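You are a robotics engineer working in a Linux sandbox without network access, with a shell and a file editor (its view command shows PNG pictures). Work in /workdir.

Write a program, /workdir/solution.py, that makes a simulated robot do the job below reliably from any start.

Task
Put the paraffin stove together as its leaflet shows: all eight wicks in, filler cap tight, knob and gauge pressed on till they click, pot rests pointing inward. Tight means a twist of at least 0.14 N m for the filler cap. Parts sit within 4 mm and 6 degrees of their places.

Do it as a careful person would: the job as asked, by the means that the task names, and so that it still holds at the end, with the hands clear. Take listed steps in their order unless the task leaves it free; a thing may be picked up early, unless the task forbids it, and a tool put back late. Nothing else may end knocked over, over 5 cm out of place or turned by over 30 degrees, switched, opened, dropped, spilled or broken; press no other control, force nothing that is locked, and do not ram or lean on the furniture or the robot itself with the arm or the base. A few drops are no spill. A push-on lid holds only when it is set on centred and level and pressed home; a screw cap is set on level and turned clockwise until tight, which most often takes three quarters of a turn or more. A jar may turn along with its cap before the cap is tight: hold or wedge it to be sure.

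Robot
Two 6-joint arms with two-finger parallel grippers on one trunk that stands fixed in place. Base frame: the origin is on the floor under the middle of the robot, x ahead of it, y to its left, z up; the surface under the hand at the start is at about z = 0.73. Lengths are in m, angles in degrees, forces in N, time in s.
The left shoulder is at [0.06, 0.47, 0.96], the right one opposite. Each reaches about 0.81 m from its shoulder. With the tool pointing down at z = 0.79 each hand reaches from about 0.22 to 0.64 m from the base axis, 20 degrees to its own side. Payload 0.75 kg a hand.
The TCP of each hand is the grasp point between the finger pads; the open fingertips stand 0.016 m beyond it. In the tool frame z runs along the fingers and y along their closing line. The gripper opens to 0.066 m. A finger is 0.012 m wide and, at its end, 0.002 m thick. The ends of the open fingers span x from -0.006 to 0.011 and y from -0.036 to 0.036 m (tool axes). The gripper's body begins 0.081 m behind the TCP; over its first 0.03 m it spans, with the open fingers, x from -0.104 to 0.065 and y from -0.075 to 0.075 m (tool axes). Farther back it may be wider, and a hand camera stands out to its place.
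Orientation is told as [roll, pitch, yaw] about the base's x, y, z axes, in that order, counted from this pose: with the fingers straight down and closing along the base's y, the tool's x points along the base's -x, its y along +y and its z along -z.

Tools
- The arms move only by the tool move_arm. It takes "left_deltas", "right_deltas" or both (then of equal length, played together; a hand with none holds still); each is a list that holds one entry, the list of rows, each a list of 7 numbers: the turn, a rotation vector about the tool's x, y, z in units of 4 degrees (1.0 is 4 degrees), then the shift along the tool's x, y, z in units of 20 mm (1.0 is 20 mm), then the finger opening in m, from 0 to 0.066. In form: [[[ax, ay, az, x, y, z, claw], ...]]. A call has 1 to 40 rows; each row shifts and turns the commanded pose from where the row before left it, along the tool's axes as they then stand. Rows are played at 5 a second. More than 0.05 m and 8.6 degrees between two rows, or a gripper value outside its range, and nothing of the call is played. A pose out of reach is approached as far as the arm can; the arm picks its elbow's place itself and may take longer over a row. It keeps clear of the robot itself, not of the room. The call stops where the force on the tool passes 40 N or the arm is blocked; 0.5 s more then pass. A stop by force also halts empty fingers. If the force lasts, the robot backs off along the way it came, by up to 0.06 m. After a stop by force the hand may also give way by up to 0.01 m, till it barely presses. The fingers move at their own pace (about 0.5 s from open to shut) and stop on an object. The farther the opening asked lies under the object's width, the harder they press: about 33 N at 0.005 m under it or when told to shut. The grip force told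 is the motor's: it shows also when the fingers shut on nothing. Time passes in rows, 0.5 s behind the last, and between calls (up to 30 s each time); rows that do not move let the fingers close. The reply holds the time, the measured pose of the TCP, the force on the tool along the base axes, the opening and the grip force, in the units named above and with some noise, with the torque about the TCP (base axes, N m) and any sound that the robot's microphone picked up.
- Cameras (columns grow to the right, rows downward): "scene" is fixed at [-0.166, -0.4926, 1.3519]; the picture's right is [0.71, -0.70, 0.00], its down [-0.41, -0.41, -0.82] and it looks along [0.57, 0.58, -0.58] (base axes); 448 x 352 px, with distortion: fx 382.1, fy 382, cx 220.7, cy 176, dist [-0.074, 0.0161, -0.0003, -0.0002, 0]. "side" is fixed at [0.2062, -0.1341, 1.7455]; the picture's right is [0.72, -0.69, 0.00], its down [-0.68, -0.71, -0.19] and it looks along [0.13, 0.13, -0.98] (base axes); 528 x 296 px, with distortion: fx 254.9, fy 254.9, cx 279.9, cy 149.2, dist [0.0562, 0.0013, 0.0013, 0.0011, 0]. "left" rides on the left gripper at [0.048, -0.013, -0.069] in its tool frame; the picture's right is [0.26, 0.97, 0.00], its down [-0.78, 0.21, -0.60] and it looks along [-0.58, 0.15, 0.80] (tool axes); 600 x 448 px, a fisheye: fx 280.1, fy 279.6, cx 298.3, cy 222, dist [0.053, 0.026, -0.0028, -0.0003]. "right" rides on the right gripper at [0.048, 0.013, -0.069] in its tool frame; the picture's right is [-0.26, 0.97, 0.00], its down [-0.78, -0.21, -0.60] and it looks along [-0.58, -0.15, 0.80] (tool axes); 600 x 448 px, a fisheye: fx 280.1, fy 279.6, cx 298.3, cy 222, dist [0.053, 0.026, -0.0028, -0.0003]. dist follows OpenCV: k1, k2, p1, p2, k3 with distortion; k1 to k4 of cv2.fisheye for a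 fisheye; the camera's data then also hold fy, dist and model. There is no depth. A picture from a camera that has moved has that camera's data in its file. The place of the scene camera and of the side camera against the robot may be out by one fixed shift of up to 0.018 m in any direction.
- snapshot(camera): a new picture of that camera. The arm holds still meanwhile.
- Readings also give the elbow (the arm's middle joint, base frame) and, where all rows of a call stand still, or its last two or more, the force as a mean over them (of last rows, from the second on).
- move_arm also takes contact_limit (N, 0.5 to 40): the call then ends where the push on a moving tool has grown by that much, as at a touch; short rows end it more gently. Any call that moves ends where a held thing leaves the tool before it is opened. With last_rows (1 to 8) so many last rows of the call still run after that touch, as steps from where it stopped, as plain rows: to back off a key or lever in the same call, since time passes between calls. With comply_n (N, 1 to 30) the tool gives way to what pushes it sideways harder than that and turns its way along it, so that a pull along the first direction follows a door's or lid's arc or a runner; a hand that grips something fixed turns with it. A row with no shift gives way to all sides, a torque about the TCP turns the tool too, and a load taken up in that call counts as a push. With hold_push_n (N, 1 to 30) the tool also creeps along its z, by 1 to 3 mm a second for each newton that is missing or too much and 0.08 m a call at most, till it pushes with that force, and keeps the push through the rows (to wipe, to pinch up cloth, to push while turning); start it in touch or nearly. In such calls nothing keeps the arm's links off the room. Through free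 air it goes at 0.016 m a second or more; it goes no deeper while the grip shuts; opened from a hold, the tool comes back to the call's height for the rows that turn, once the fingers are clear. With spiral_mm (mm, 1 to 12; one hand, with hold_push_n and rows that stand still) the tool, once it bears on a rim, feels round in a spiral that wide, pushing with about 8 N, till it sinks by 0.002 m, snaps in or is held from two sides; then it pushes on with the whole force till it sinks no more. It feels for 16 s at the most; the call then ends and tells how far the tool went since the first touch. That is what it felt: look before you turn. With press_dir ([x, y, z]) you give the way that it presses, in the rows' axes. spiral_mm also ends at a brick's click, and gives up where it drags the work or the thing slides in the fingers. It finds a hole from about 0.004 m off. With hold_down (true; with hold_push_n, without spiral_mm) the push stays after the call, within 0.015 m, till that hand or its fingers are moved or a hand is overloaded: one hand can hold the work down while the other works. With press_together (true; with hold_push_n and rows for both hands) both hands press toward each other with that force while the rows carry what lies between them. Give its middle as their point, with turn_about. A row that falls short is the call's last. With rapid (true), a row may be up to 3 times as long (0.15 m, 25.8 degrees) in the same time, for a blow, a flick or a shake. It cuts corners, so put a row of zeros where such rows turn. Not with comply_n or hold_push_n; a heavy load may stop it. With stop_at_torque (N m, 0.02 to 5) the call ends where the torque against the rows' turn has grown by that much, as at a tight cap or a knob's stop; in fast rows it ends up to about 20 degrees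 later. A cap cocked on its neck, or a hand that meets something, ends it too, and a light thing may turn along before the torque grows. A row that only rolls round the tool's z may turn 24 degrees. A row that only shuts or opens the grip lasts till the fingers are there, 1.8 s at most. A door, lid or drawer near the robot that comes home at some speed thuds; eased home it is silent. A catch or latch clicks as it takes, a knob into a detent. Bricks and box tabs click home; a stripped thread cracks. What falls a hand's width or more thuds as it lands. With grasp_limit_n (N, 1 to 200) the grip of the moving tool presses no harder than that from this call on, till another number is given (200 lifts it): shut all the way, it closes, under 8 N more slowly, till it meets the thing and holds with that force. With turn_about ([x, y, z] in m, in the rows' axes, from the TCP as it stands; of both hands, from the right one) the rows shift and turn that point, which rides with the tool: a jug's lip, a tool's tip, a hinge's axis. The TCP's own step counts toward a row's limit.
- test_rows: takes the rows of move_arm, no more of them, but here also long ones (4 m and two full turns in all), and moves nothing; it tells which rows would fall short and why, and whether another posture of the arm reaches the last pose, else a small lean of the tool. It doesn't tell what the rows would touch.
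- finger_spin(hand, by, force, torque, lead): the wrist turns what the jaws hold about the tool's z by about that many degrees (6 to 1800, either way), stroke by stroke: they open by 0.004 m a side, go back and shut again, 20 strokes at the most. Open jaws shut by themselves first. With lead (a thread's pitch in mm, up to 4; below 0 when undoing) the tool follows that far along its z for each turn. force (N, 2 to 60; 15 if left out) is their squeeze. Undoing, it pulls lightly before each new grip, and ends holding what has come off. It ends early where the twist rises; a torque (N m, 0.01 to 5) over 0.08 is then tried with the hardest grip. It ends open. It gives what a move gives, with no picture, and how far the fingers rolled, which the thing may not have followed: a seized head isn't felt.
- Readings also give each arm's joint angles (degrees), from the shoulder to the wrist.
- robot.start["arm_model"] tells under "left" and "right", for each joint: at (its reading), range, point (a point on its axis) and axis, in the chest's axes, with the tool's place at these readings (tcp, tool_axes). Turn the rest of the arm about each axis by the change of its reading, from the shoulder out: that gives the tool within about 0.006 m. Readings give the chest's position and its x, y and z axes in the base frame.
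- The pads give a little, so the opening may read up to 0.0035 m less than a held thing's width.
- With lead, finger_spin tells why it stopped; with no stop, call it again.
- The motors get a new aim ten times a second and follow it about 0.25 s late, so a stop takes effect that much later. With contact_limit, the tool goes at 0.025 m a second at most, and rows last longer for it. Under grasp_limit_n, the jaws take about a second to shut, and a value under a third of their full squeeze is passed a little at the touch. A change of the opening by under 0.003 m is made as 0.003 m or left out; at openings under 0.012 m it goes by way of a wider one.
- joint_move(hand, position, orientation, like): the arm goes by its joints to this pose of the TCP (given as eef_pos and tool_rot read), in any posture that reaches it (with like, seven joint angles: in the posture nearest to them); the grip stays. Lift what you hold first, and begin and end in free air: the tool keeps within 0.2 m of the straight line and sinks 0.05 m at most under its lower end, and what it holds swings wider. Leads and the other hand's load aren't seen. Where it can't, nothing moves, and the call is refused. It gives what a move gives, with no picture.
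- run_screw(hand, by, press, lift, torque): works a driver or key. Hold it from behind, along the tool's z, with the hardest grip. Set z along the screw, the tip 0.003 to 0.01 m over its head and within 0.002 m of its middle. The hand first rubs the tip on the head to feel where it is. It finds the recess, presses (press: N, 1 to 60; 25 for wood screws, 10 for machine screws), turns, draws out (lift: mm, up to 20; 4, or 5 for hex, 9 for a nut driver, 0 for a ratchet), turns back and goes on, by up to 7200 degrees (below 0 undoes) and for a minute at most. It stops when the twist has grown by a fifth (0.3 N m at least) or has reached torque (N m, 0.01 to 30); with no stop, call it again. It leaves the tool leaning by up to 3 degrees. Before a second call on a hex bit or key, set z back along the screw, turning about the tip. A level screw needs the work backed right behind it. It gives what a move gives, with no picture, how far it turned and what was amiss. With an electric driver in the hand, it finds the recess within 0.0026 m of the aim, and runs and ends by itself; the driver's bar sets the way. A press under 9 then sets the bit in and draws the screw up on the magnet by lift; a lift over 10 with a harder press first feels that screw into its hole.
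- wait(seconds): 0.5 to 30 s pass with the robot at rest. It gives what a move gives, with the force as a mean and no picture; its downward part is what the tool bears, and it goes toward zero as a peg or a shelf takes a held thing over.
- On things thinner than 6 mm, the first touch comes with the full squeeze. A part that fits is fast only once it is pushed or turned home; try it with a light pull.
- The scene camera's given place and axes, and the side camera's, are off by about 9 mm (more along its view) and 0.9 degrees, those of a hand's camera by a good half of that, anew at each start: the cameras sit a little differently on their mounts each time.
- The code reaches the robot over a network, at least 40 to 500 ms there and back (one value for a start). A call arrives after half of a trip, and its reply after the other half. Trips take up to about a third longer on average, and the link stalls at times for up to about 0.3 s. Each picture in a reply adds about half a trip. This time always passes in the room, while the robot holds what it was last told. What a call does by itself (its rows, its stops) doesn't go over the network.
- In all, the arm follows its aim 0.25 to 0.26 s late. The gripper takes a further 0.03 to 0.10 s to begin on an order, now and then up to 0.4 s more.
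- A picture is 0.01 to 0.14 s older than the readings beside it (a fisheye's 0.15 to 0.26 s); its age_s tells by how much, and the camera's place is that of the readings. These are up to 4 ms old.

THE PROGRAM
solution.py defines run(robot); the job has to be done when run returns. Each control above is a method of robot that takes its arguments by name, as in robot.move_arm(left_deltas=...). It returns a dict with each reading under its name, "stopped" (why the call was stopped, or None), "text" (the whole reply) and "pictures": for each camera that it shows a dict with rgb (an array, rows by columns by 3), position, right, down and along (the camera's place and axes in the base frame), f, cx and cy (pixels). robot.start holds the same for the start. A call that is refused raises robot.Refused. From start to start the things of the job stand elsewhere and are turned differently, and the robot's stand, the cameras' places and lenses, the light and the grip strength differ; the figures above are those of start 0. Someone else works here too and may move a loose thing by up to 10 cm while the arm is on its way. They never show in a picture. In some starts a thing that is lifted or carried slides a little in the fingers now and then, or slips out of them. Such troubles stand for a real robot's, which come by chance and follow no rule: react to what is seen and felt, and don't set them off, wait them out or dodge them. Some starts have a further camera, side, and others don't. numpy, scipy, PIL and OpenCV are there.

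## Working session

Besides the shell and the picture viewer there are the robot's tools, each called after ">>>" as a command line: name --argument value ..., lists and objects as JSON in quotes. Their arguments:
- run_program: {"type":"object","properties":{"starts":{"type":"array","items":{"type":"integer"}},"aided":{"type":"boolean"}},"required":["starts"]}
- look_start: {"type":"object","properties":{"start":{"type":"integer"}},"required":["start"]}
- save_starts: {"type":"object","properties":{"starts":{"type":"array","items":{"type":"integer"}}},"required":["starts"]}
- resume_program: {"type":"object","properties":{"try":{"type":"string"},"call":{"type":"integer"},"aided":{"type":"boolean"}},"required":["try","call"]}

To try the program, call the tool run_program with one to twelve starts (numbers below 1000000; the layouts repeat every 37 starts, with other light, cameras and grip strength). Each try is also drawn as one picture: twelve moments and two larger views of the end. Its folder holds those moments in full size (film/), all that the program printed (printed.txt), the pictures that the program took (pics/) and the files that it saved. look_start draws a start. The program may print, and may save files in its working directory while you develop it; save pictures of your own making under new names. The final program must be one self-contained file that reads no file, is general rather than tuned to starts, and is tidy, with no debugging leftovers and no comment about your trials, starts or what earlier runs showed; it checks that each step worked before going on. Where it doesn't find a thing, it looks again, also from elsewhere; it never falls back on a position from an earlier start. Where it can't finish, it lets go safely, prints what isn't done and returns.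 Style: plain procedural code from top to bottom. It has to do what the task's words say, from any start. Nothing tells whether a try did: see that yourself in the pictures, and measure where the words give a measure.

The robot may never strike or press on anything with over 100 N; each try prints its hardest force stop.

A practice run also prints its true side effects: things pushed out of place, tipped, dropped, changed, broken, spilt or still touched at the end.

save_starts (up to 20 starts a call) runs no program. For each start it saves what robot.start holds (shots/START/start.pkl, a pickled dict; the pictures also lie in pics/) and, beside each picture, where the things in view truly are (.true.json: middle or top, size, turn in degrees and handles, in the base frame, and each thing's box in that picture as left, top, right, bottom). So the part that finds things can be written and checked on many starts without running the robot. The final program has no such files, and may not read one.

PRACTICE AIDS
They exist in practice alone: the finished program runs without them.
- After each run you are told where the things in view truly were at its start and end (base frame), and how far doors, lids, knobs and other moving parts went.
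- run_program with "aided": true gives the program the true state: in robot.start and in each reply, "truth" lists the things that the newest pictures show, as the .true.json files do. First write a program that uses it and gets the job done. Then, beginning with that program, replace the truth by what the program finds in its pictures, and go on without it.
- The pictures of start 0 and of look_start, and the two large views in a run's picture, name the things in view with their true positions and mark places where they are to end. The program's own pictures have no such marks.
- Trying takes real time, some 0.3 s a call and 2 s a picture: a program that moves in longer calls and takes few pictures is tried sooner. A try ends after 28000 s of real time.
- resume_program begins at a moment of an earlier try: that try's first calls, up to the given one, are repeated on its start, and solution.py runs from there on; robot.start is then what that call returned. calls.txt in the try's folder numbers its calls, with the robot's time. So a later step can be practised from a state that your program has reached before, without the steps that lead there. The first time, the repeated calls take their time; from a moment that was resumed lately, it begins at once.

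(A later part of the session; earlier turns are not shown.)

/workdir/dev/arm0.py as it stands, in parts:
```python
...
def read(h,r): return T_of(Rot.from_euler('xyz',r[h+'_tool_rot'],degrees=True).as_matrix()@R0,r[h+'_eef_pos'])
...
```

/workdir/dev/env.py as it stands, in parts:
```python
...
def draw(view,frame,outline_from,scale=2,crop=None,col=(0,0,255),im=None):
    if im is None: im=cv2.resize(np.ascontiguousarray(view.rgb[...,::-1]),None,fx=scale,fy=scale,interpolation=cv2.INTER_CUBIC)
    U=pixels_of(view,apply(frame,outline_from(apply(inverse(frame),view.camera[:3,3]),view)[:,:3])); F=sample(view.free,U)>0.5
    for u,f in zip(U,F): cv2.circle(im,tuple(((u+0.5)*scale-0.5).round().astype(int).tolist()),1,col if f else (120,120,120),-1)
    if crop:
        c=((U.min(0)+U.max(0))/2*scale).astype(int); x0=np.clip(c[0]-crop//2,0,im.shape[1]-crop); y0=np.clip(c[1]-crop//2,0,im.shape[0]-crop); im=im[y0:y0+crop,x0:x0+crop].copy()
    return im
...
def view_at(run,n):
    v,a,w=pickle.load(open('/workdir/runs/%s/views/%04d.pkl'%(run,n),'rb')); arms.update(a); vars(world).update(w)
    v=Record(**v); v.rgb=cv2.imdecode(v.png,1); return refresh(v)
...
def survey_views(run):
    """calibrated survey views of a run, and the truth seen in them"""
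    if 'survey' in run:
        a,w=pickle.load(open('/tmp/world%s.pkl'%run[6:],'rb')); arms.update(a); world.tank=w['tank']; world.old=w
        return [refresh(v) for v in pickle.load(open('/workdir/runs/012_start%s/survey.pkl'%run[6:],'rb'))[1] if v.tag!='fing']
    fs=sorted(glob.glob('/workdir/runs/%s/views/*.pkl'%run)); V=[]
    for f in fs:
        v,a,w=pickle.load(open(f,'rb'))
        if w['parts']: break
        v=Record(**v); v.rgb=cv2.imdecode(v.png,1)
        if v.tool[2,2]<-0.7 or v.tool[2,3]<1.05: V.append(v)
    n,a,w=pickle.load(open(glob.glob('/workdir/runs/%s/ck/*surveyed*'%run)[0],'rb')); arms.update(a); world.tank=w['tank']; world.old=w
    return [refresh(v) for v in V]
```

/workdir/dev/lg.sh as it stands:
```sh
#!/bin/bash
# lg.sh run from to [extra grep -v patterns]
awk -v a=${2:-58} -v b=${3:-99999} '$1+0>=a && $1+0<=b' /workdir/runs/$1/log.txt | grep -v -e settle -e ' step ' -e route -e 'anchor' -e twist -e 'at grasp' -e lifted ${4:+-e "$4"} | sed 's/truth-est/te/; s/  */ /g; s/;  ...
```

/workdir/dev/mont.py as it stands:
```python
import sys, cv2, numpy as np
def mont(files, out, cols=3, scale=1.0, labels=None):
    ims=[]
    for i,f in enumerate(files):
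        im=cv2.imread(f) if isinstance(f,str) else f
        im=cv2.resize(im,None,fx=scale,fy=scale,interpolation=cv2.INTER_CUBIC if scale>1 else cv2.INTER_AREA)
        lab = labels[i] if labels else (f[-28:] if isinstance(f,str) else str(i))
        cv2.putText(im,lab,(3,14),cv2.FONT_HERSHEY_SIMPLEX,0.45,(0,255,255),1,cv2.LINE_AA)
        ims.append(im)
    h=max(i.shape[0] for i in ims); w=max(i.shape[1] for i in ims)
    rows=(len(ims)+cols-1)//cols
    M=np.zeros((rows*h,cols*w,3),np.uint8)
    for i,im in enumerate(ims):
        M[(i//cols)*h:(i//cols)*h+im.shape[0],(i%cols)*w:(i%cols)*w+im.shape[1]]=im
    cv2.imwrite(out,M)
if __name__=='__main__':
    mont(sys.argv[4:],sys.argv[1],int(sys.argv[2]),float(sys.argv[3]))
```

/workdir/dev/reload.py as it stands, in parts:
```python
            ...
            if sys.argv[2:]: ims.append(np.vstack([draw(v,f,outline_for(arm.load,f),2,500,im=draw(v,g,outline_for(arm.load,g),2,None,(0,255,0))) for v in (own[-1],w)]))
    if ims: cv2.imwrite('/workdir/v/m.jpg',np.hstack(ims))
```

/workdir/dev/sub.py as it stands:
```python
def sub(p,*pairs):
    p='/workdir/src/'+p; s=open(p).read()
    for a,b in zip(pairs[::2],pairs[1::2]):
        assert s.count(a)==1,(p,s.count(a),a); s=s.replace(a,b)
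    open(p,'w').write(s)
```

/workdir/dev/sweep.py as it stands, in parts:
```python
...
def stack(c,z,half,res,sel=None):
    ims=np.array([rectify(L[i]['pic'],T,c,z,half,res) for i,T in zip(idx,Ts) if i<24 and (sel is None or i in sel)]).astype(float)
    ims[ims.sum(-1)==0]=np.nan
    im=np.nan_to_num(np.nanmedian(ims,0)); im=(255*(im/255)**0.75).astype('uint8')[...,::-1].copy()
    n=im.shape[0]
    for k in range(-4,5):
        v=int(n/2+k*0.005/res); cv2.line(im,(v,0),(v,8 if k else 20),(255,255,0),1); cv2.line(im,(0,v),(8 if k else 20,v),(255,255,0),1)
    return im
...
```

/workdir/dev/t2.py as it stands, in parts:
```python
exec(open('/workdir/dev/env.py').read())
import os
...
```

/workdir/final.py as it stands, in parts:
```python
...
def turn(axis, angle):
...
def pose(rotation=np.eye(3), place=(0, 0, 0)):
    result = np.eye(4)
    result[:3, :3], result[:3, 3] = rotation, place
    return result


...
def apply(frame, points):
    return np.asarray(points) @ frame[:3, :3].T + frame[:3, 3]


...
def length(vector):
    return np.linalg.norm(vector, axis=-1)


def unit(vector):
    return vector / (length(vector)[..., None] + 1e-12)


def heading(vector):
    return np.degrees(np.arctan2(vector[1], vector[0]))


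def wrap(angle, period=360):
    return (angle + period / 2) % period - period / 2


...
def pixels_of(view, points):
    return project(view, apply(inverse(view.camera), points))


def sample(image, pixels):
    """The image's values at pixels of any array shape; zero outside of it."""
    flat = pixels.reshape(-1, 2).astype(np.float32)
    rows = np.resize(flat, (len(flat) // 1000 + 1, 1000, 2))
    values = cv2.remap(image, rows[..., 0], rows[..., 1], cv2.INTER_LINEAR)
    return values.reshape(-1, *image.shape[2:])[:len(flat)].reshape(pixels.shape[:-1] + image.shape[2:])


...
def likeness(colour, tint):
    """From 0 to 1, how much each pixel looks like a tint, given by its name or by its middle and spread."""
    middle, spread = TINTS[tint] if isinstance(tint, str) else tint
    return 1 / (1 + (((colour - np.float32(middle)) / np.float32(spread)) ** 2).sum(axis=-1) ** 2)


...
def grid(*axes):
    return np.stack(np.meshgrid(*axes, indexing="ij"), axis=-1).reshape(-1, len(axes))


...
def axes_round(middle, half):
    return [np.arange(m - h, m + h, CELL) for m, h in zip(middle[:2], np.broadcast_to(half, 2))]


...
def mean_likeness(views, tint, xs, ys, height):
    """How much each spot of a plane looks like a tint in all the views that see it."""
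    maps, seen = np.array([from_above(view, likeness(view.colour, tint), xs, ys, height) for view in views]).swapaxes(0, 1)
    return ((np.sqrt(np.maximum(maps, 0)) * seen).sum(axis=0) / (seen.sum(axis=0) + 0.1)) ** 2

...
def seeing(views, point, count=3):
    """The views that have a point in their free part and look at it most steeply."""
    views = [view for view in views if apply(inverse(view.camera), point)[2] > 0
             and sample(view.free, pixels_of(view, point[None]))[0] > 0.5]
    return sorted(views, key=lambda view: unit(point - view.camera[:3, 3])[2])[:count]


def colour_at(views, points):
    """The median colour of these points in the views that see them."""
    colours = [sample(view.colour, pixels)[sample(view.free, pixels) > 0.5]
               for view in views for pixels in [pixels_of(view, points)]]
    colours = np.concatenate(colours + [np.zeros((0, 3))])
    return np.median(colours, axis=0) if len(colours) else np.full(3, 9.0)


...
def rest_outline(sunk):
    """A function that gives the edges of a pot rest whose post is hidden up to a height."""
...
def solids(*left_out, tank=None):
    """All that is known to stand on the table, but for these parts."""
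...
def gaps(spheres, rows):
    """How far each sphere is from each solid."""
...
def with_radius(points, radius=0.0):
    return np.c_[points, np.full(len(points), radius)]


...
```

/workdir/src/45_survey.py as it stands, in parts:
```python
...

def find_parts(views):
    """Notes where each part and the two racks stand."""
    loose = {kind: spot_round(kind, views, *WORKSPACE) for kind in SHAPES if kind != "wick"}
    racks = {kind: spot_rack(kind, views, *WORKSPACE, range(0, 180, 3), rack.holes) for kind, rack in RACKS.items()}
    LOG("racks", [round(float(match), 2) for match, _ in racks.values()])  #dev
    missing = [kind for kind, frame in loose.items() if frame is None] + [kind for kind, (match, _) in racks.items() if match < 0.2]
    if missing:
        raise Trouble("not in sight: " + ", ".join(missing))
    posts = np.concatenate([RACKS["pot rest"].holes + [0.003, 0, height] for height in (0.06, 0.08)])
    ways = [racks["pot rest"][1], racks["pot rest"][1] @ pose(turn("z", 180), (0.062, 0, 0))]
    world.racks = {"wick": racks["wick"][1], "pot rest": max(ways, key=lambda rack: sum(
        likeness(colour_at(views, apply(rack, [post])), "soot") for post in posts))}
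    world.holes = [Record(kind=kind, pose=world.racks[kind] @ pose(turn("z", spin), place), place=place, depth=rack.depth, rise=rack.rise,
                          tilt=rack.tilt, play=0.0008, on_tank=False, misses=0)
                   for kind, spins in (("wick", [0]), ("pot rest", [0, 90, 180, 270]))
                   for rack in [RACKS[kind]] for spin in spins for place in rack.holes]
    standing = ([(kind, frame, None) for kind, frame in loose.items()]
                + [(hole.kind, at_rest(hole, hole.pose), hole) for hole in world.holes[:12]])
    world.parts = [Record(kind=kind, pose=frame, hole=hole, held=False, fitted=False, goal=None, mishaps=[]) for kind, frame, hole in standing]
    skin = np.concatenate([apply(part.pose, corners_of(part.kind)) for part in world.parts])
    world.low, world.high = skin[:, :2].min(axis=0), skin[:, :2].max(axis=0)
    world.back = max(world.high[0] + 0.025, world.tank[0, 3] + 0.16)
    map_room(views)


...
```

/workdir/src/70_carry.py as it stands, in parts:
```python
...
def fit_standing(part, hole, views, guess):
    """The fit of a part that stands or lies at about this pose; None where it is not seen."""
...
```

```bash
cd /workdir; cat > /tmp/look.py <<'EOF'
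exec(open('/workdir/dev/env.py').read())
ims=[]
for run,n0,n1,p in [('043_start101',238,269,(0.49,-0.07,0.74)),('043_start102',243,274,(0.48,-0.24,0.76)),('043_start103',404,435,(0.51,-0.02,0.75)),('043_start104',228,275,(0.51,-0.05,0.74)),('043_start105',203,236,(0.58,-0.02,0.74)),('043_start100',160,193,(0.53,-0.13,0.8))]:
    V=[view_at(run,int(f[-8:-4])) for f in sorted(glob.glob('/workdir/runs/%s/views/*.pkl'%run)) if n0<=int(f[-8:-4])<=n1]
    S=seeing(V,np.array(p),2)
    for v in S:
        c=pixels_of(v,np.array(p)).astype(int); x0=np.clip(c[0]-110,0,380); y0=np.clip(c[1]-110,0,228)
        im=cv2.resize(np.ascontiguousarray(v.rgb[y0:y0+220,x0:x0+220,::-1]),(330,330),interpolation=cv2.INTER_CUBIC); cv2.putText(im,run[9:],(5,20),0,0.6,(0,0,255),2); ims.append(im)
cv2.imwrite('/workdir/v/m.jpg',np.vstack([np.hstack(ims[i:i+4]) for i in range(0,12,4)]))
EOF
python3 /tmp/look.py; dev/lg.sh 043_start100 183 193
```

```text
 183 lowered in 7 [-0.779 0.72 -0.516] mouth 6.7 [ 0.9 -0.3 1. ]
 186 tank 0.82/107 [ 0.049 -0.151 0.434 -0.11 ]
 186 seat heat shield 0.95/102 [-0.3 -0.1 0. -0.3 -0.3 -1.4] te [-7.9 -4.5 1.1] tilt 0
 186 hop pot rest right cost 11.5 [0.002 0. 0.134] lean 30 from [ 0.534 -0.157] to [0.416 0.03 ] goal [0.33 0.112]
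 193 part pot rest 0.38/147 [ -3.2 7.1 3.5 -16.3 -7.5 -0.1] te [31.9 -4.3 3.5] tilt 3
 193 TROUBLE the pot rest is not where it was
```

View /workdir/v/m.jpg

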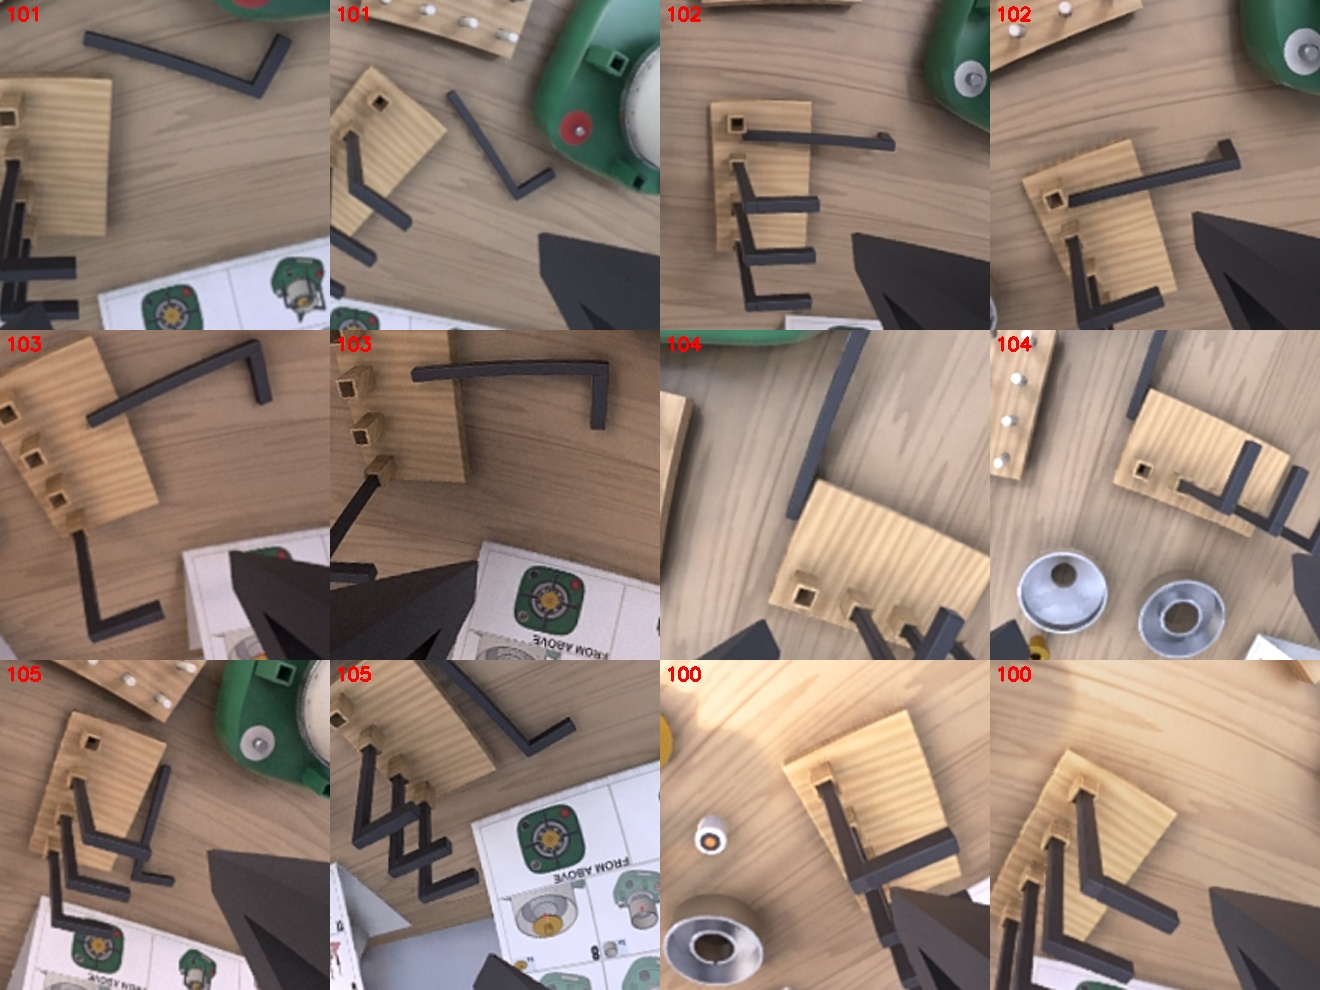

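```bash
cd /workdir; cat > dev/t4.py <<'EOF'
exec(open('/workdir/dev/env.py').read())
for run in sys.argv[1:]:
    run=run.split('/')[-1]
    try: V=survey_views(run)
    except Exception as e: continue
    rack=world.old['racks']['pot rest']; flip=pose(turn('z',180),(0.062,0,0))
    if abs(wrap(heading(rack[:,0])+90))>60: rack=rack@flip
    posts=np.concatenate([RACKS["pot rest"].holes + [0.003, 0, height] for height in (0.06, 0.08)])
    out=[]
    for r in (rack,rack@flip):
        C=np.array([colour_at(V,apply(r,[p])) for p in posts])
        L=np.concatenate([sample(v.colour,U)[sample(v.free,U)>0.5][:,0] for v in V for U in [pixels_of(v,apply(r,posts))]])
        out+=[likeness(C,'soot').mean(),C[:,0].mean(),L.mean()]
    print(run,np.array(out),'' if out[0]>out[3] else 'SOOT WRONG','' if out[2]<out[5] else 'L WRONG',flush=True)
EOF
(python3 dev/t4.py runs/043_* runs/042_* > /tmp/a.txt &); python3 dev/t4.py runs/041_* runs/035_* > /tmp/b.txt; sleep 5; cat /tmp/a.txt /tmp/b.txt
```

```text
043_start100 [ 0.05 -0.02 -0.11  0.71 -0.69 -0.7 ] SOOT WRONG L WRONG
043_start101 [ 0.06 -0.07 -0.16  0.74 -1.05 -1.03] SOOT WRONG L WRONG
043_start102 [ 0.08 -0.17 -0.22  0.73 -1.05 -1.05] SOOT WRONG L WRONG
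043_start103 [ 0.07 -0.15 -0.23  0.51 -1.13 -1.12] SOOT WRONG L WRONG
043_start104 [ 0.06 -0.1  -0.16  0.79 -1.01 -1.  ] SOOT WRONG L WRONG
043_start105 [ 0.06 -0.12 -0.13  0.7  -1.07 -1.04] SOOT WRONG L WRONG
043_start13 [ 0.07 -0.12 -0.17  0.89 -0.97 -0.98] SOOT WRONG L WRONG
043_start25 [ 0.08 -0.13 -0.2   0.81 -1.02 -1.01] SOOT WRONG L WRONG
043_start26 [ 0.06 -0.01 -0.08  0.62 -1.1  -1.09] SOOT WRONG L WRONG
043_start29 [ 0.07 -0.15 -0.22  0.65 -1.07 -1.06] SOOT WRONG L WRONG
043_start33 [ 0.08 -0.11 -0.2   0.81 -0.99 -1.  ] SOOT WRONG L WRONG
043_start9 [ 0.05 -0.05 -0.12  0.8  -1.02 -0.99] SOOT WRONG L WRONG
042_start13 [ 0.07 -0.1  -0.14  0.82 -1.01 -1.02] SOOT WRONG L WRONG
042_start2 [ 0.14 -0.25 -0.31  0.92 -0.89 -0.91] SOOT WRONG L WRONG
042_start25 [ 0.08 -0.11 -0.2   0.83 -1.01 -1.  ] SOOT WRONG L WRONG
042_start26 [ 0.06 -0.01 -0.08  0.65 -1.09 -1.07] SOOT WRONG L WRONG
042_start27 [ 0.03 -0.01 -0.09  0.79 -1.01 -1.01] SOOT WRONG L WRONG
042_start29 [ 0.08 -0.16 -0.25  0.63 -1.08 -1.06] SOOT WRONG L WRONG
042_start30 [ 0.06 -0.14 -0.18  0.72 -1.06 -1.07] SOOT WRONG L WRONG
042_start33 [ 0.08 -0.13 -0.2   0.74 -1.03 -1.02] SOOT WRONG L WRONG
042_start35 [ 0.07 -0.13 -0.19  0.75 -1.04 -1.05] SOOT WRONG L WRONG
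042_start36 [ 0.08 -0.18 -0.24  0.45 -1.17 -1.19] SOOT WRONG L WRONG
042_start5 [ 0.06 -0.09 -0.19  0.72 -1.06 -1.05] SOOT WRONG L WRONG
042_start9 [ 0.05 -0.08 -0.15  0.9  -0.94 -0.93] SOOT WRONG L WRONG
041_start13 [ 0.06 -0.1  -0.14  0.85 -1.   -1.02] SOOT WRONG L WRONG
041_start25 [ 0.07 -0.12 -0.19  0.83 -1.01 -1.  ] SOOT WRONG L WRONG
041_start26 [ 0.05 -0.   -0.06  0.67 -1.08 -1.07] SOOT WRONG L WRONG
041_start27 [ 0.03 -0.01 -0.1   0.78 -1.01 -1.  ] SOOT WRONG L WRONG
041_start29 [ 0.07 -0.15 -0.23  0.65 -1.07 -1.06] SOOT WRONG L WRONG
041_start30 [ 0.06 -0.14 -0.19  0.71 -1.06 -1.08] SOOT WRONG L WRONG
041_start31 [ 0.06 -0.15 -0.19  0.51 -1.14 -1.11] SOOT WRONG L WRONG
041_start32 [ 0.05 -0.06 -0.11  0.82 -1.   -1.  ] SOOT WRONG L WRONG
041_start33 [ 0.08 -0.13 -0.19  0.75 -1.03 -1.01] SOOT WRONG L WRONG
041_start34 [ 0.08 -0.16 -0.19  0.64 -1.09 -1.08] SOOT WRONG L WRONG
041_start35 [ 0.06 -0.13 -0.2   0.74 -1.05 -1.05] SOOT WRONG L WRONG
041_start9 [ 0.05 -0.08 -0.13  0.79 -1.02 -0.98] SOOT WRONG L WRONG
035_start12 [ 0.06 -0.09 -0.14  0.83 -0.99 -1.  ] SOOT WRONG L WRONG
035_start13 [ 0.06 -0.09 -0.13  0.83 -1.01 -1.02] SOOT WRONG L WRONG
035_start14 [ 0.07 -0.13 -0.19  0.79 -1.01 -0.99] SOOT WRONG L WRONG
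035_start15 [ 0.05 -0.08 -0.16  0.59 -1.1  -1.08] SOOT WRONG L WRONG
035_start16 [ 0.07 -0.18 -0.23  0.7  -1.06 -1.07] SOOT WRONG L WRONG
035_start17 [ 0.08 -0.16 -0.17  0.67 -1.08 -1.06] SOOT WRONG L WRONG
035_start18 [ 0.06 -0.1  -0.15  0.79 -1.02 -0.99] SOOT WRONG L WRONG
035_start19 [ 0.06 -0.08 -0.21  0.72 -1.05 -1.02] SOOT WRONG L WRONG
035_start20 [ 0.08 -0.14 -0.19  0.49 -1.15 -1.14] SOOT WRONG L WRONG
035_start21 [ 0.02  0.06 -0.01  0.63 -1.02 -0.96] SOOT WRONG L WRONG
035_start22 [ 0.08 -0.13 -0.22  0.69 -1.07 -1.07] SOOT WRONG L WRONG
035_start23 [ 0.06 -0.13 -0.15  0.79 -1.03 -0.98] SOOT WRONG L WRONG
```

```bash
cd /workdir; grep -E "racks|part pot|again: pot" runs/043_start100/log.txt | cut -c1-150 | head -30; grep -E "racks|hop pot" runs/043_start26/log.txt | head -3 | cut -c1-200; cat > /tmp/look.py <<'EOF'
exec(open('/workdir/dev/env.py').read())
run='043_start100'; ims=[]
fs=[int(f[-8:-4]) for f in sorted(glob.glob('/workdir/runs/%s/views/*.pkl'%run)) if 187<=int(f[-8:-4])<=193]
V=[view_at(run,n) for n in fs]
for v in V:
    im=None
    for p in world.parts:
        if p.kind=='pot rest': im=draw(v,p.pose,rest_outline(0.03),1,im=im)
    ims.append(im)
cv2.imwrite('/workdir/v/m.jpg',np.vstack([np.hstack(ims[:2]),np.hstack([ims[2],ims[2]*0])]))
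print([p.pose[:2,3] for p in world.parts if p.kind=='pot rest'], heading(world.racks['pot rest'][:,0]))
EOF
python3 /tmp/look.py
```

```text
  57 racks [0.68, 0.39]
 193    part pot rest 0.38/147 [ -3.2   7.1   3.5 -16.3  -7.5  -0.1] truth-est [31.9 -4.3  3.5] tilt 3
 225    part pot rest 0.80/263 [-0.763 -0.067 -0.735  0.67  -0.22  -0.374] truth-est [-8.8 -5.7  0.8] tilt 3
 225    part pot rest 0.89/296 [-0.369 -0.111 -0.881  0.523  0.164 -0.44 ] truth-est [-8.9 -5.8  0.8] tilt 3
 225    part pot rest 0.90/303 [ 0.018  0.097 -0.753  0.141  0.513 -0.494] truth-est [-8.6 -4.9  0.9] tilt 3
 225    part pot rest 0.31/110 [  0.6  12.5   1.  -17.4  -7.8  -0.1] truth-est [25.4 -9.7  7. ] tilt 3
 225    part pot rest 0.31/110 [  0.6  12.5   1.  -17.4  -7.8  -0.1] truth-est [25.4 -9.7  7. ] tilt 3
 225    part pot rest 0.29/100 [  4.7  10.3   1.8 -16.2  -6.5  -0. ] truth-est [57.7 -4.1  5.7] tilt 3
 225    part pot rest 0.28/101 [ 0.7 -1.1  2.6 -9.8 10.2  0. ] truth-est [31.1 28.3 -0.7] tilt 3
 225    part pot rest 0.37/164 [ -4.7  11.5   3.9 -15.2 -16.1  14. ] truth-est [ 24.8 -11.2  -7.4] tilt 3
 225    part pot rest 0.12/14 [ -2.5 -11.9   0.7   1.6   1.2  -6. ] truth-est [430.7  18.8  89.1] tilt 3
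 225    part pot rest 0.22/37 [-3.1  1.  -3.   0.1  2.  -1.8] truth-est [ 379.  -559.3   79.6] tilt 3
 225    part pot rest 0.05/5 [-1.  -5.4  0.2 -1.8  1.4 -4.4] truth-est [433.8  17.3  62.2] tilt 3
 225    part pot rest 0.29/91 [ 4.8 -4.9  8.4  4.1 -2.9 -7.3] truth-est [ 379.3 -557.2   65.7] tilt 3
 225    part pot rest 0.15/21 [  3.3 -13.2  -4.1  -5.9   1.   -7.7] truth-est [411.3   8.5  30. ] tilt 3
 225    part pot rest 0.39/116 [-0.1 -3.5  8.1  5.  -0.4  3.8] truth-est [ 372.3 -540.5   31.8] tilt 3
 231    part pot rest 0.36/138 [ -3.4   7.    4.  -17.1  -9.   -0.2] truth-est [31.8 -4.6  3.6] tilt 3
 279    part pot rest 0.71/228 [ 0.712  0.114  0.279 -0.416 -0.737 -0.321] truth-est [-9.6 -5.8  1.1] tilt 3
 279    part pot rest 0.71/210 [-0.1 -0.2  0.9  1.3 -0.5 -0.3] truth-est [-9.7 -6.4  1. ] tilt 3
 279    part pot rest 0.85/249 [-0.1 -0.4  0.1  0.7  1.  -0. ] truth-est [-9.2 -5.7  0.8] tilt 3
 279    part pot rest 0.29/97 [  0.2   1.1  -1.9   5.1 -10.9  -0. ] truth-est [ 19.  -18.6   1.3] tilt 3
 279    part pot rest 0.29/97 [  0.2   1.1  -1.9   5.1 -10.9  -0. ] truth-est [ 19.  -18.6   1.3] tilt 3
 279    part pot rest 0.33/106 [  5.    3.3   0.7 -15.8  -3.7   0.1] truth-est [49.3 -2.   1.4] tilt 3
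 279    part pot rest 0.28/116 [ 1.8 -0.6  8.7 -0.3 -0.8 -0. ] truth-est [42.3 34.9  0.1] tilt 3
 279    part pot rest 0.41/158 [-11.3   6.4   4.6 -12.8 -26.6   5.2] truth-est [23.1 -7.3 -0.6] tilt 3
 279    part pot rest 0.20/63 [ 8.5  5.1  1.4 -2.8 -5.9 -5. ] truth-est [ 426.7 -407.    68.3] tilt 3
 279    part pot rest 0.15/50 [ 5.  -3.   7.4  0.9  4.4  0.8] truth-est [ 433.2 -409.3   83.8] tilt 3
 279    part pot rest 0.14/53 [  4.    3.  -10.2   9.1  -0.4  -3.9] truth-est [ 418.3 -583.5   49.6] tilt 3
 279    part pot rest 0.28/112 [  5.4  -3.  -13.2   3.8   0.5  25.6] truth-est [431.9 325.1  70.5] tilt 3
 279    part pot rest 0.14/49 [-1.9 -2.4 -7.1 -3.7  0.7 12.5] truth-est [ 443.3 -600.4   34.9] tilt 3
  57 racks [0.57, 0.39]
 210 hop pot rest right cost 12.1 [0.002 0.    0.134] lean 40 from [ 0.575 -0.163] to [0.422 0.038] goal [0.41  0.205]
 263 hop pot rest left cost 5.9 [0.002 0.    0.134] lean 20 from [0.422 0.038] to [0.409 0.205] goal [0.409 0.205]
[array([ 0.66, -0.18]), array([ 0.62, -0.17]), array([ 0.58, -0.17]), array([ 0.53, -0.16])] 78.0
```

View /workdir/v/m.jpg

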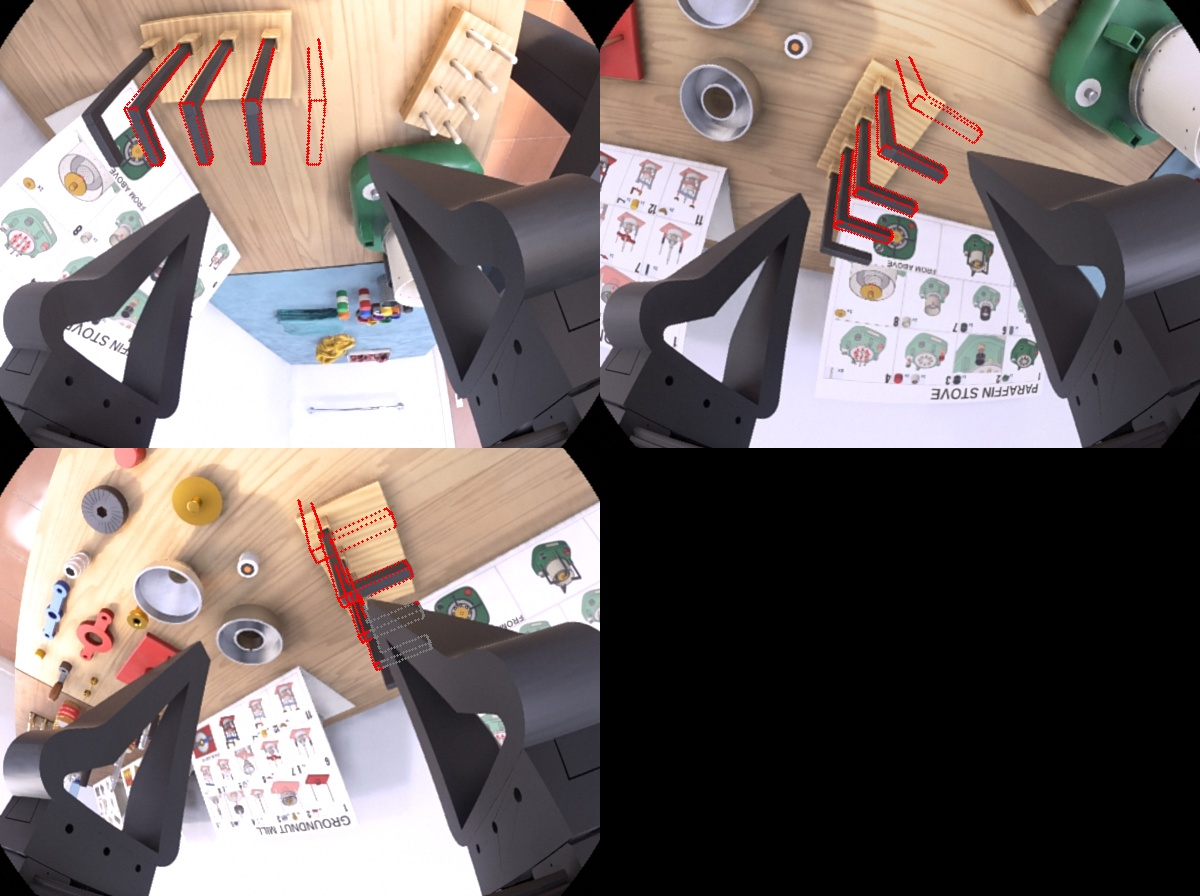

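```bash
cd /workdir; cat > dev/t4.py <<'EOF'
exec(open('/workdir/dev/env.py').read())
for run in sys.argv[1:]:
    run=run.split('/')[-1]
    try: V=survey_views(run)
    except Exception as e: continue
    rack=world.old['racks']['pot rest']; flip=pose(turn('z',180),(0.062,0,0))
    posts=np.concatenate([RACKS["pot rest"].holes + [0.003, 0, height] for height in (0.05,0.07,0.09)])
    out=[]
    for r in [rack@f@pose(place=(0,s,0)) for f in (np.eye(4),flip) for s in (0,-0.042,0.042)]:
        C=np.array([colour_at(V,apply(r,[p])) for p in posts])
        out+=[[likeness(C,'soot').mean(),-C[:,0].mean()]]
    out=np.array(out).T
    print(run,out[0],out[1],'%.2f %.2f'%tuple(out[:,0]/out[:,1:].max(axis=1)),flush=True)
EOF
(python3 dev/t4.py runs/043_* runs/042_start{2,5,27,30,35,36} > /tmp/a.txt &); python3 dev/t4.py runs/041_start3[124] runs/035_* > /tmp/b.txt; sleep 5; cat /tmp/a.txt /tmp/b.txt
```

```text
043_start100 [0.71 0.94 0.48 0.05 0.03 0.05] [ 0.69  0.92  0.43  0.03 -0.02 -0.  ] 0.76 0.75
043_start101 [0.77 0.57 0.61 0.07 0.05 0.07] [1.03 0.81 0.75 0.1  0.06 0.09] 1.27 1.27
043_start102 [0.7  0.54 0.58 0.09 0.08 0.08] [1.06 0.82 0.85 0.19 0.17 0.15] 1.22 1.26
043_start103 [0.53 0.39 0.42 0.06 0.05 0.06] [1.12 0.87 0.88 0.11 0.1  0.09] 1.25 1.28
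043_start104 [0.82 0.65 0.65 0.06 0.05 0.06] [1.   0.81 0.78 0.1  0.09 0.07] 1.25 1.23
043_start105 [0.7  0.5  0.57 0.05 0.05 0.05] [ 1.06  0.82  0.81  0.12  0.12 -0.03] 1.23 1.29
043_start13 [0.91 0.69 0.69 0.07 0.06 0.07] [0.95 0.74 0.75 0.12 0.11 0.08] 1.30 1.27
043_start25 [0.85 0.64 0.64 0.09 0.09 0.12] [1.   0.73 0.77 0.1  0.13 0.09] 1.33 1.29
043_start26 [0.62 0.55 0.48 0.05 0.05 0.05] [ 1.1   0.91  0.84  0.02  0.05 -0.04] 1.13 1.21
043_start29 [0.63 0.44 0.54 0.07 0.07 0.08] [1.08 0.84 0.85 0.13 0.13 0.11] 1.16 1.27
043_start33 [0.74 0.61 0.59 0.11 0.09 0.11] [1.03 0.88 0.79 0.15 0.11 0.15] 1.21 1.17
043_start9 [0.82 0.6  0.64 0.05 0.05 0.05] [1.   0.77 0.75 0.04 0.03 0.01] 1.29 1.30
042_start2 [0.91 0.68 0.75 0.13 0.13 0.12] [0.9  0.72 0.71 0.23 0.24 0.18] 1.21 1.25
042_start5 [0.71 0.55 0.54 0.07 0.05 0.07] [1.06 0.84 0.79 0.09 0.05 0.11] 1.29 1.26
042_start27 [0.79 0.62 0.57 0.03 0.03 0.04] [ 1.    0.72  0.76  0.01  0.01 -0.  ] 1.28 1.31
042_start30 [0.68 0.52 0.55 0.06 0.06 0.07] [1.07 0.88 0.82 0.13 0.12 0.11] 1.23 1.21
042_start35 [0.74 0.55 0.6  0.07 0.06 0.07] [1.05 0.82 0.81 0.13 0.08 0.12] 1.24 1.28
042_start36 [0.49 0.41 0.42 0.09 0.08 0.1 ] [1.15 0.92 0.91 0.19 0.18 0.17] 1.16 1.25
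041_start31 [0.54 0.39 0.44 0.07 0.06 0.05] [1.13 0.86 0.87 0.16 0.18 0.01] 1.25 1.30
041_start32 [0.81 0.59 0.63 0.05 0.04 0.05] [1.   0.79 0.73 0.07 0.05 0.06] 1.28 1.27
041_start34 [0.62 0.45 0.53 0.07 0.07 0.07] [1.09 0.87 0.86 0.16 0.15 0.07] 1.18 1.25
035_start12 [0.81 0.66 0.64 0.06 0.05 0.07] [1.   0.84 0.75 0.1  0.08 0.07] 1.22 1.19
035_start13 [0.85 0.64 0.66 0.06 0.06 0.07] [0.99 0.77 0.79 0.1  0.1  0.06] 1.29 1.27
035_start14 [0.81 0.59 0.66 0.06 0.06 0.07] [1.   0.8  0.74 0.12 0.13 0.12] 1.23 1.25
035_start15 [0.63 0.53 0.5  0.05 0.05 0.05] [ 1.08  0.88  0.82  0.05  0.06 -0.04] 1.19 1.24
035_start16 [0.66 0.5  0.53 0.07 0.06 0.07] [1.08 0.82 0.85 0.15 0.1  0.1 ] 1.23 1.27
035_start17 [0.67 0.51 0.54 0.09 0.09 0.08] [1.07 0.84 0.83 0.17 0.19 0.08] 1.25 1.29
035_start18 [0.81 0.62 0.61 0.06 0.07 0.05] [ 1.01  0.78  0.82  0.09  0.14 -0.06] 1.29 1.23
035_start19 [0.74 0.56 0.59 0.06 0.06 0.07] [1.05 0.84 0.8  0.07 0.06 0.09] 1.25 1.25
035_start20 [0.5  0.38 0.38 0.13 0.06 0.17] [1.15 0.84 0.9  0.17 0.12 0.17] 1.31 1.28
035_start21 [0.67 0.45 0.55 0.02 0.03 0.02] [ 1.    0.77  0.71 -0.05 -0.01 -0.09] 1.22 1.30
035_start22 [0.71 0.58 0.56 0.1  0.09 0.1 ] [1.06 0.87 0.83 0.16 0.14 0.14] 1.23 1.22
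035_start23 [0.77 0.57 0.6  0.05 0.05 0.06] [1.03 0.8  0.81 0.11 0.06 0.1 ] 1.28 1.28
```

```bash
cd /workdir; cat > /tmp/e4.py <<'EOF'
import sys; sys.path.insert(0,'/workdir/dev')
from sub import sub
sub('45_survey.py',
'''    posts = np.concatenate([RACKS["pot rest"].holes + [0.003, 0, height] for height in (0.06, 0.08)])
    ways = [racks["pot rest"][1], racks["pot rest"][1] @ pose(turn("z", 180), (0.062, 0, 0))]
    world.racks = {"wick": racks["wick"][1], "pot rest": max(ways, key=lambda rack: sum(
        likeness(colour_at(views, apply(rack, [post])), "soot") for post in posts))}
''','''    world.racks = {"wick": racks["wick"][1], "pot rest": by_posts(racks["pot rest"][1], views)}
''',
'''def find_parts(views):''','''def by_posts(rack, views):
    """The bars of the pot rests also fit a rack that is turned round or one hole further on; their dark posts decide."""
    posts = np.concatenate([RACKS["pot rest"].holes + [0.003, 0, height] for height in (0.05, 0.07, 0.09)])
    ways = [rack @ pose(turn("z", yaw), (x, y, 0)) for yaw, x in ((0, 0), (180, 0.062)) for y in (0, -0.042, 0.042)]
    return min(ways, key=lambda way: sum(colour_at(views, apply(way, [post]))[0] for post in posts))


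def find_parts(views):''')
EOF
python3 /tmp/e4.py
cat > dev/t5.py <<'EOF'
exec(open('/workdir/dev/env.py').read())
def spot_fallen(part, views):
    """Rough poses of a pot rest that lies about: a random search among the thin dark shapes where nothing else is known."""
    xs, ys = axes_round(part.pose[:3, 3], 0.27)
    zs = TABLE + np.arange(0.004, 0.11, 0.004)
    black = np.stack([mean_likeness(views, "black", xs, ys, z) for z in zs], axis=2)
    thin = ndimage.uniform_filter(black, (3, 3, 1)) - ndimage.uniform_filter(black, (15, 15, 1))
    spots = grid(xs, ys, zs)[thin.ravel() > 0.12]
    taken = gaps(with_radius(spots), solids(part)).min(axis=1) < 0.003
    thin[thin > 0.12] *= ~taken
    spots, chance = spots[~taken], np.random.default_rng(0)

    def scores(frames):
        points = SPINE @ frames[:, :3, :3].swapaxes(1, 2) + frames[:, None, :3, 3]
        cells = (points - [xs[0], ys[0], zs[0]]) / [CELL, CELL, 0.004]
        return ndimage.map_coordinates(thin, np.moveaxis(cells, -1, 0), order=1).mean(axis=1)

    corners, others = chance.choice(spots, (2, 400000))
    fitting = np.abs(length(corners - others) - 0.1) < 0.04
    corners, posts = corners[fitting][:30000], unit(corners - others)[fitting][:30000]
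    bars = unit(np.cross(posts, chance.normal(size=posts.shape)))
    frames = np.tile(np.eye(4), (len(posts), 1, 1))
    frames[:, :3] = np.stack([bars, np.cross(posts, bars), posts, corners - 0.143 * posts], axis=2)
    found = []
    for frame in frames[np.argsort(-scores(frames))[:40]]:
        for size in (1, 1, 0.7, 0.5, 0.3):
            nudges = chance.normal(size=(300, 6)) * size * [3, 3, 20, 0.003, 0.003, 0.006]
            tries = np.tile(np.eye(4), (300, 1, 1))
            tries[1:, :3, :3] = Rotation.from_rotvec(nudges[1:, :3], degrees=True).as_matrix()
            tries[1:, :3, 3] = nudges[1:, 3:] + SPINE[10] - tries[1:, :3, :3] @ SPINE[10]
            frame = frame @ tries[scores(frame @ tries).argmax()]
        found.append(frame)
    S=scores(np.array(found)); order=np.argsort(-S); out=[]
    for k in order:
        if all(length(apply(found[k]-f,SPINE[[0,17,-1]])).max()>0.015 for f in out): out.append(found[k]); print('    %.2f'%S[k],found[k][:3,3],found[k][:3,2],found[k][:3,0]) if len(out)<4 else 0
    print('   ',len(spots))
    return out[:4]
ims=[]
for run,n0,n1 in [('043_start101',238,269),('043_start102',243,274),('043_start102',416,464),('043_start103',186,217),('043_start103',404,435),('043_start104',228,275),('043_start105',203,236),('041_start35',1040,1075)]:
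    V=[view_at(run,int(f[-8:-4])) for f in sorted(glob.glob('/workdir/runs/%s/views/*.pkl'%run)) if n0<=int(f[-8:-4])<=n1]
    part=getattr(world,'wanted',None) or [p for p in world.parts if p.kind=='pot rest' and not p.fitted and not p.hole][0]
    t0=time.time(); print(run,len(V)); F=spot_fallen(part,V); t1=time.time()
    fits=[fit_standing(part,None,seeing(V,apply(f,SPINE[10]),4),f) for f in F]
    print('  %.1f %.1f'%(t1-t0,time.time()-t1),[f and '%.2f/%d'%(f.share,f.count) for f in fits])
    best=max(filter(None,fits),key=lambda f:f.share*f.count,default=None); fr=best.pose if best else F[0]
    print('   ->',fr[:3,3],fr[:3,2],fr[:3,0], 'lowest %.1f'%(1000*(apply(fr,SPINE)[:,2].min()-TABLE)))
    for v in seeing(V,apply(fr,SPINE[10]),2): ims.append(cv2.resize(draw(v,fr,rest_outline(0),2,crop=500),(300,300)))
cv2.imwrite('/workdir/v/m.jpg',np.vstack([np.hstack(ims[i:i+4]) for i in range(0,len(ims),4)]))
EOF
python3 dev/t5.py
```

```text
043_start101 14
    0.47 [ 0.47 -0.13  0.74] [0.56 0.83 0.  ] [-0.83  0.55  0.08]
    0.42 [ 0.47 -0.13  0.73] [ 0.56  0.83 -0.  ] [-0.71  0.48  0.52]
    0.42 [ 0.56 -0.    0.74] [-0.55 -0.83 -0.01] [-0.35  0.23  0.91]
    30094
  6.6 2.2 ['0.94/497', '0.93/495', '0.76/397', '0.77/423']
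   -> [ 0.48 -0.13  0.73] [ 0.56  0.83 -0.01] [-0.83  0.56 -0.04] lowest 0.5
043_start102 14
    0.51 [ 0.5  -0.32  0.75] [-0.1   0.97  0.21] [-0.35 -0.24  0.91]
    0.50 [ 0.5  -0.32  0.75] [-0.11  0.96  0.24] [ 0.05  0.24 -0.97]
    0.46 [ 0.48 -0.17  0.79] [ 0.11 -0.96 -0.25] [-0.15 -0.27  0.95]
    38122
  6.6 2.1 ['0.74/366', '0.88/447', '0.77/397', '0.76/332']
   -> [ 0.5  -0.32  0.75] [-0.1   0.97  0.21] [-0.02  0.21 -0.98] lowest 5.6
043_start102 22
    0.50 [ 0.62 -0.15  0.74] [-0.94 -0.    0.35] [-0.35 -0.05 -0.94]
    0.48 [ 0.62 -0.15  0.74] [-0.95 -0.01  0.31] [0.28 0.35 0.89]
    0.44 [ 0.47 -0.15  0.79] [ 0.94  0.   -0.33] [0.33 0.13 0.94]
    21940
  9.6 2.2 ['0.89/409', '0.62/256', '0.62/275', '0.89/411']
   -> [ 0.62 -0.15  0.73] [-0.94 -0.    0.33] [-0.33 -0.   -0.94] lowest 4.7
043_start103 14
    0.53 [ 0.43 -0.13  0.73] [0.08 1.   0.04] [ 1.   -0.08 -0.06]
    0.46 [ 0.43 -0.14  0.74] [ 0.1   0.99 -0.01] [-0.29  0.04  0.96]
    0.44 [0.45 0.02 0.73] [-0.1  -0.99  0.01] [-0.11  0.02  0.99]
    25022
  6.3 2.2 ['0.85/515', '0.76/421', '0.72/406', '0.85/511']
   -> [ 0.43 -0.13  0.73] [ 0.09  1.   -0.01] [ 1.   -0.09 -0.01] lowest 0.3
043_start103 14
    0.57 [ 0.53 -0.08  0.75] [-0.19  0.98 -0.11] [ 0.98  0.19 -0.02]
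    0.49 [ 0.53 -0.09  0.76] [-0.16  0.97 -0.18] [-0.31  0.12  0.94]
    0.48 [0.5  0.06 0.74] [ 0.19 -0.97  0.12] [-0.44  0.02  0.9 ]
    16836
  6.3 2.1 ['0.93/531', '0.66/375', '0.75/416', '0.77/432']
   -> [ 0.53 -0.08  0.75] [-0.17  0.97 -0.15] [ 0.98  0.18 -0.  ] lowest 2.5
043_start104 22
    0.50 [ 0.51 -0.12  0.74] [-0.01  0.96  0.29] [-0.51 -0.26  0.82]
    0.47 [ 0.51 -0.12  0.73] [-0.06  0.92  0.38] [ 0.42  0.37 -0.83]
    0.45 [ 0.51 -0.12  0.74] [-0.03  0.94  0.33] [ 0.05  0.33 -0.94]
    24639
  9.0 1.9 ['0.67/271', '0.74/299', '0.78/323', '0.51/224']
   -> [ 0.51 -0.12  0.73] [-0.04  0.95  0.32] [-0.09  0.32 -0.94] lowest 5.3
043_start105 14
    0.54 [ 0.52 -0.05  0.74] [ 0.98  0.21 -0.  ] [-0.21  0.98  0.  ]
    0.46 [ 0.66 -0.02  0.74] [-0.98 -0.22  0.  ] [-0.05  0.25  0.97]
    0.42 [ 0.66 -0.02  0.74] [-0.98 -0.22 -0.  ] [ 0.05 -0.24  0.97]
    20523
  5.8 2.0 ['0.97/501', '0.70/373', '0.68/386', '0.96/496']
   -> [ 0.52 -0.05  0.73] [ 0.98  0.21 -0.01] [-0.21  0.98 -0.  ] lowest 1.6
041_start35 16
    0.51 [ 0.42 -0.18  0.78] [ 0.39 -0.92  0.07] [ 0.26  0.04 -0.97]
    0.49 [ 0.42 -0.18  0.78] [ 0.4  -0.91 -0.03] [-0.25 -0.14  0.96]
    0.48 [ 0.48 -0.32  0.78] [-0.4   0.92  0.02] [-0.03  0.01 -1.  ]
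    23362
  7.2 2.3 ['0.72/362', '0.59/328', '0.81/477', '0.65/360']
   -> [ 0.48 -0.32  0.78] [-0.4   0.92 -0.01] [-0.06 -0.04 -1.  ] lowest 3.0
```

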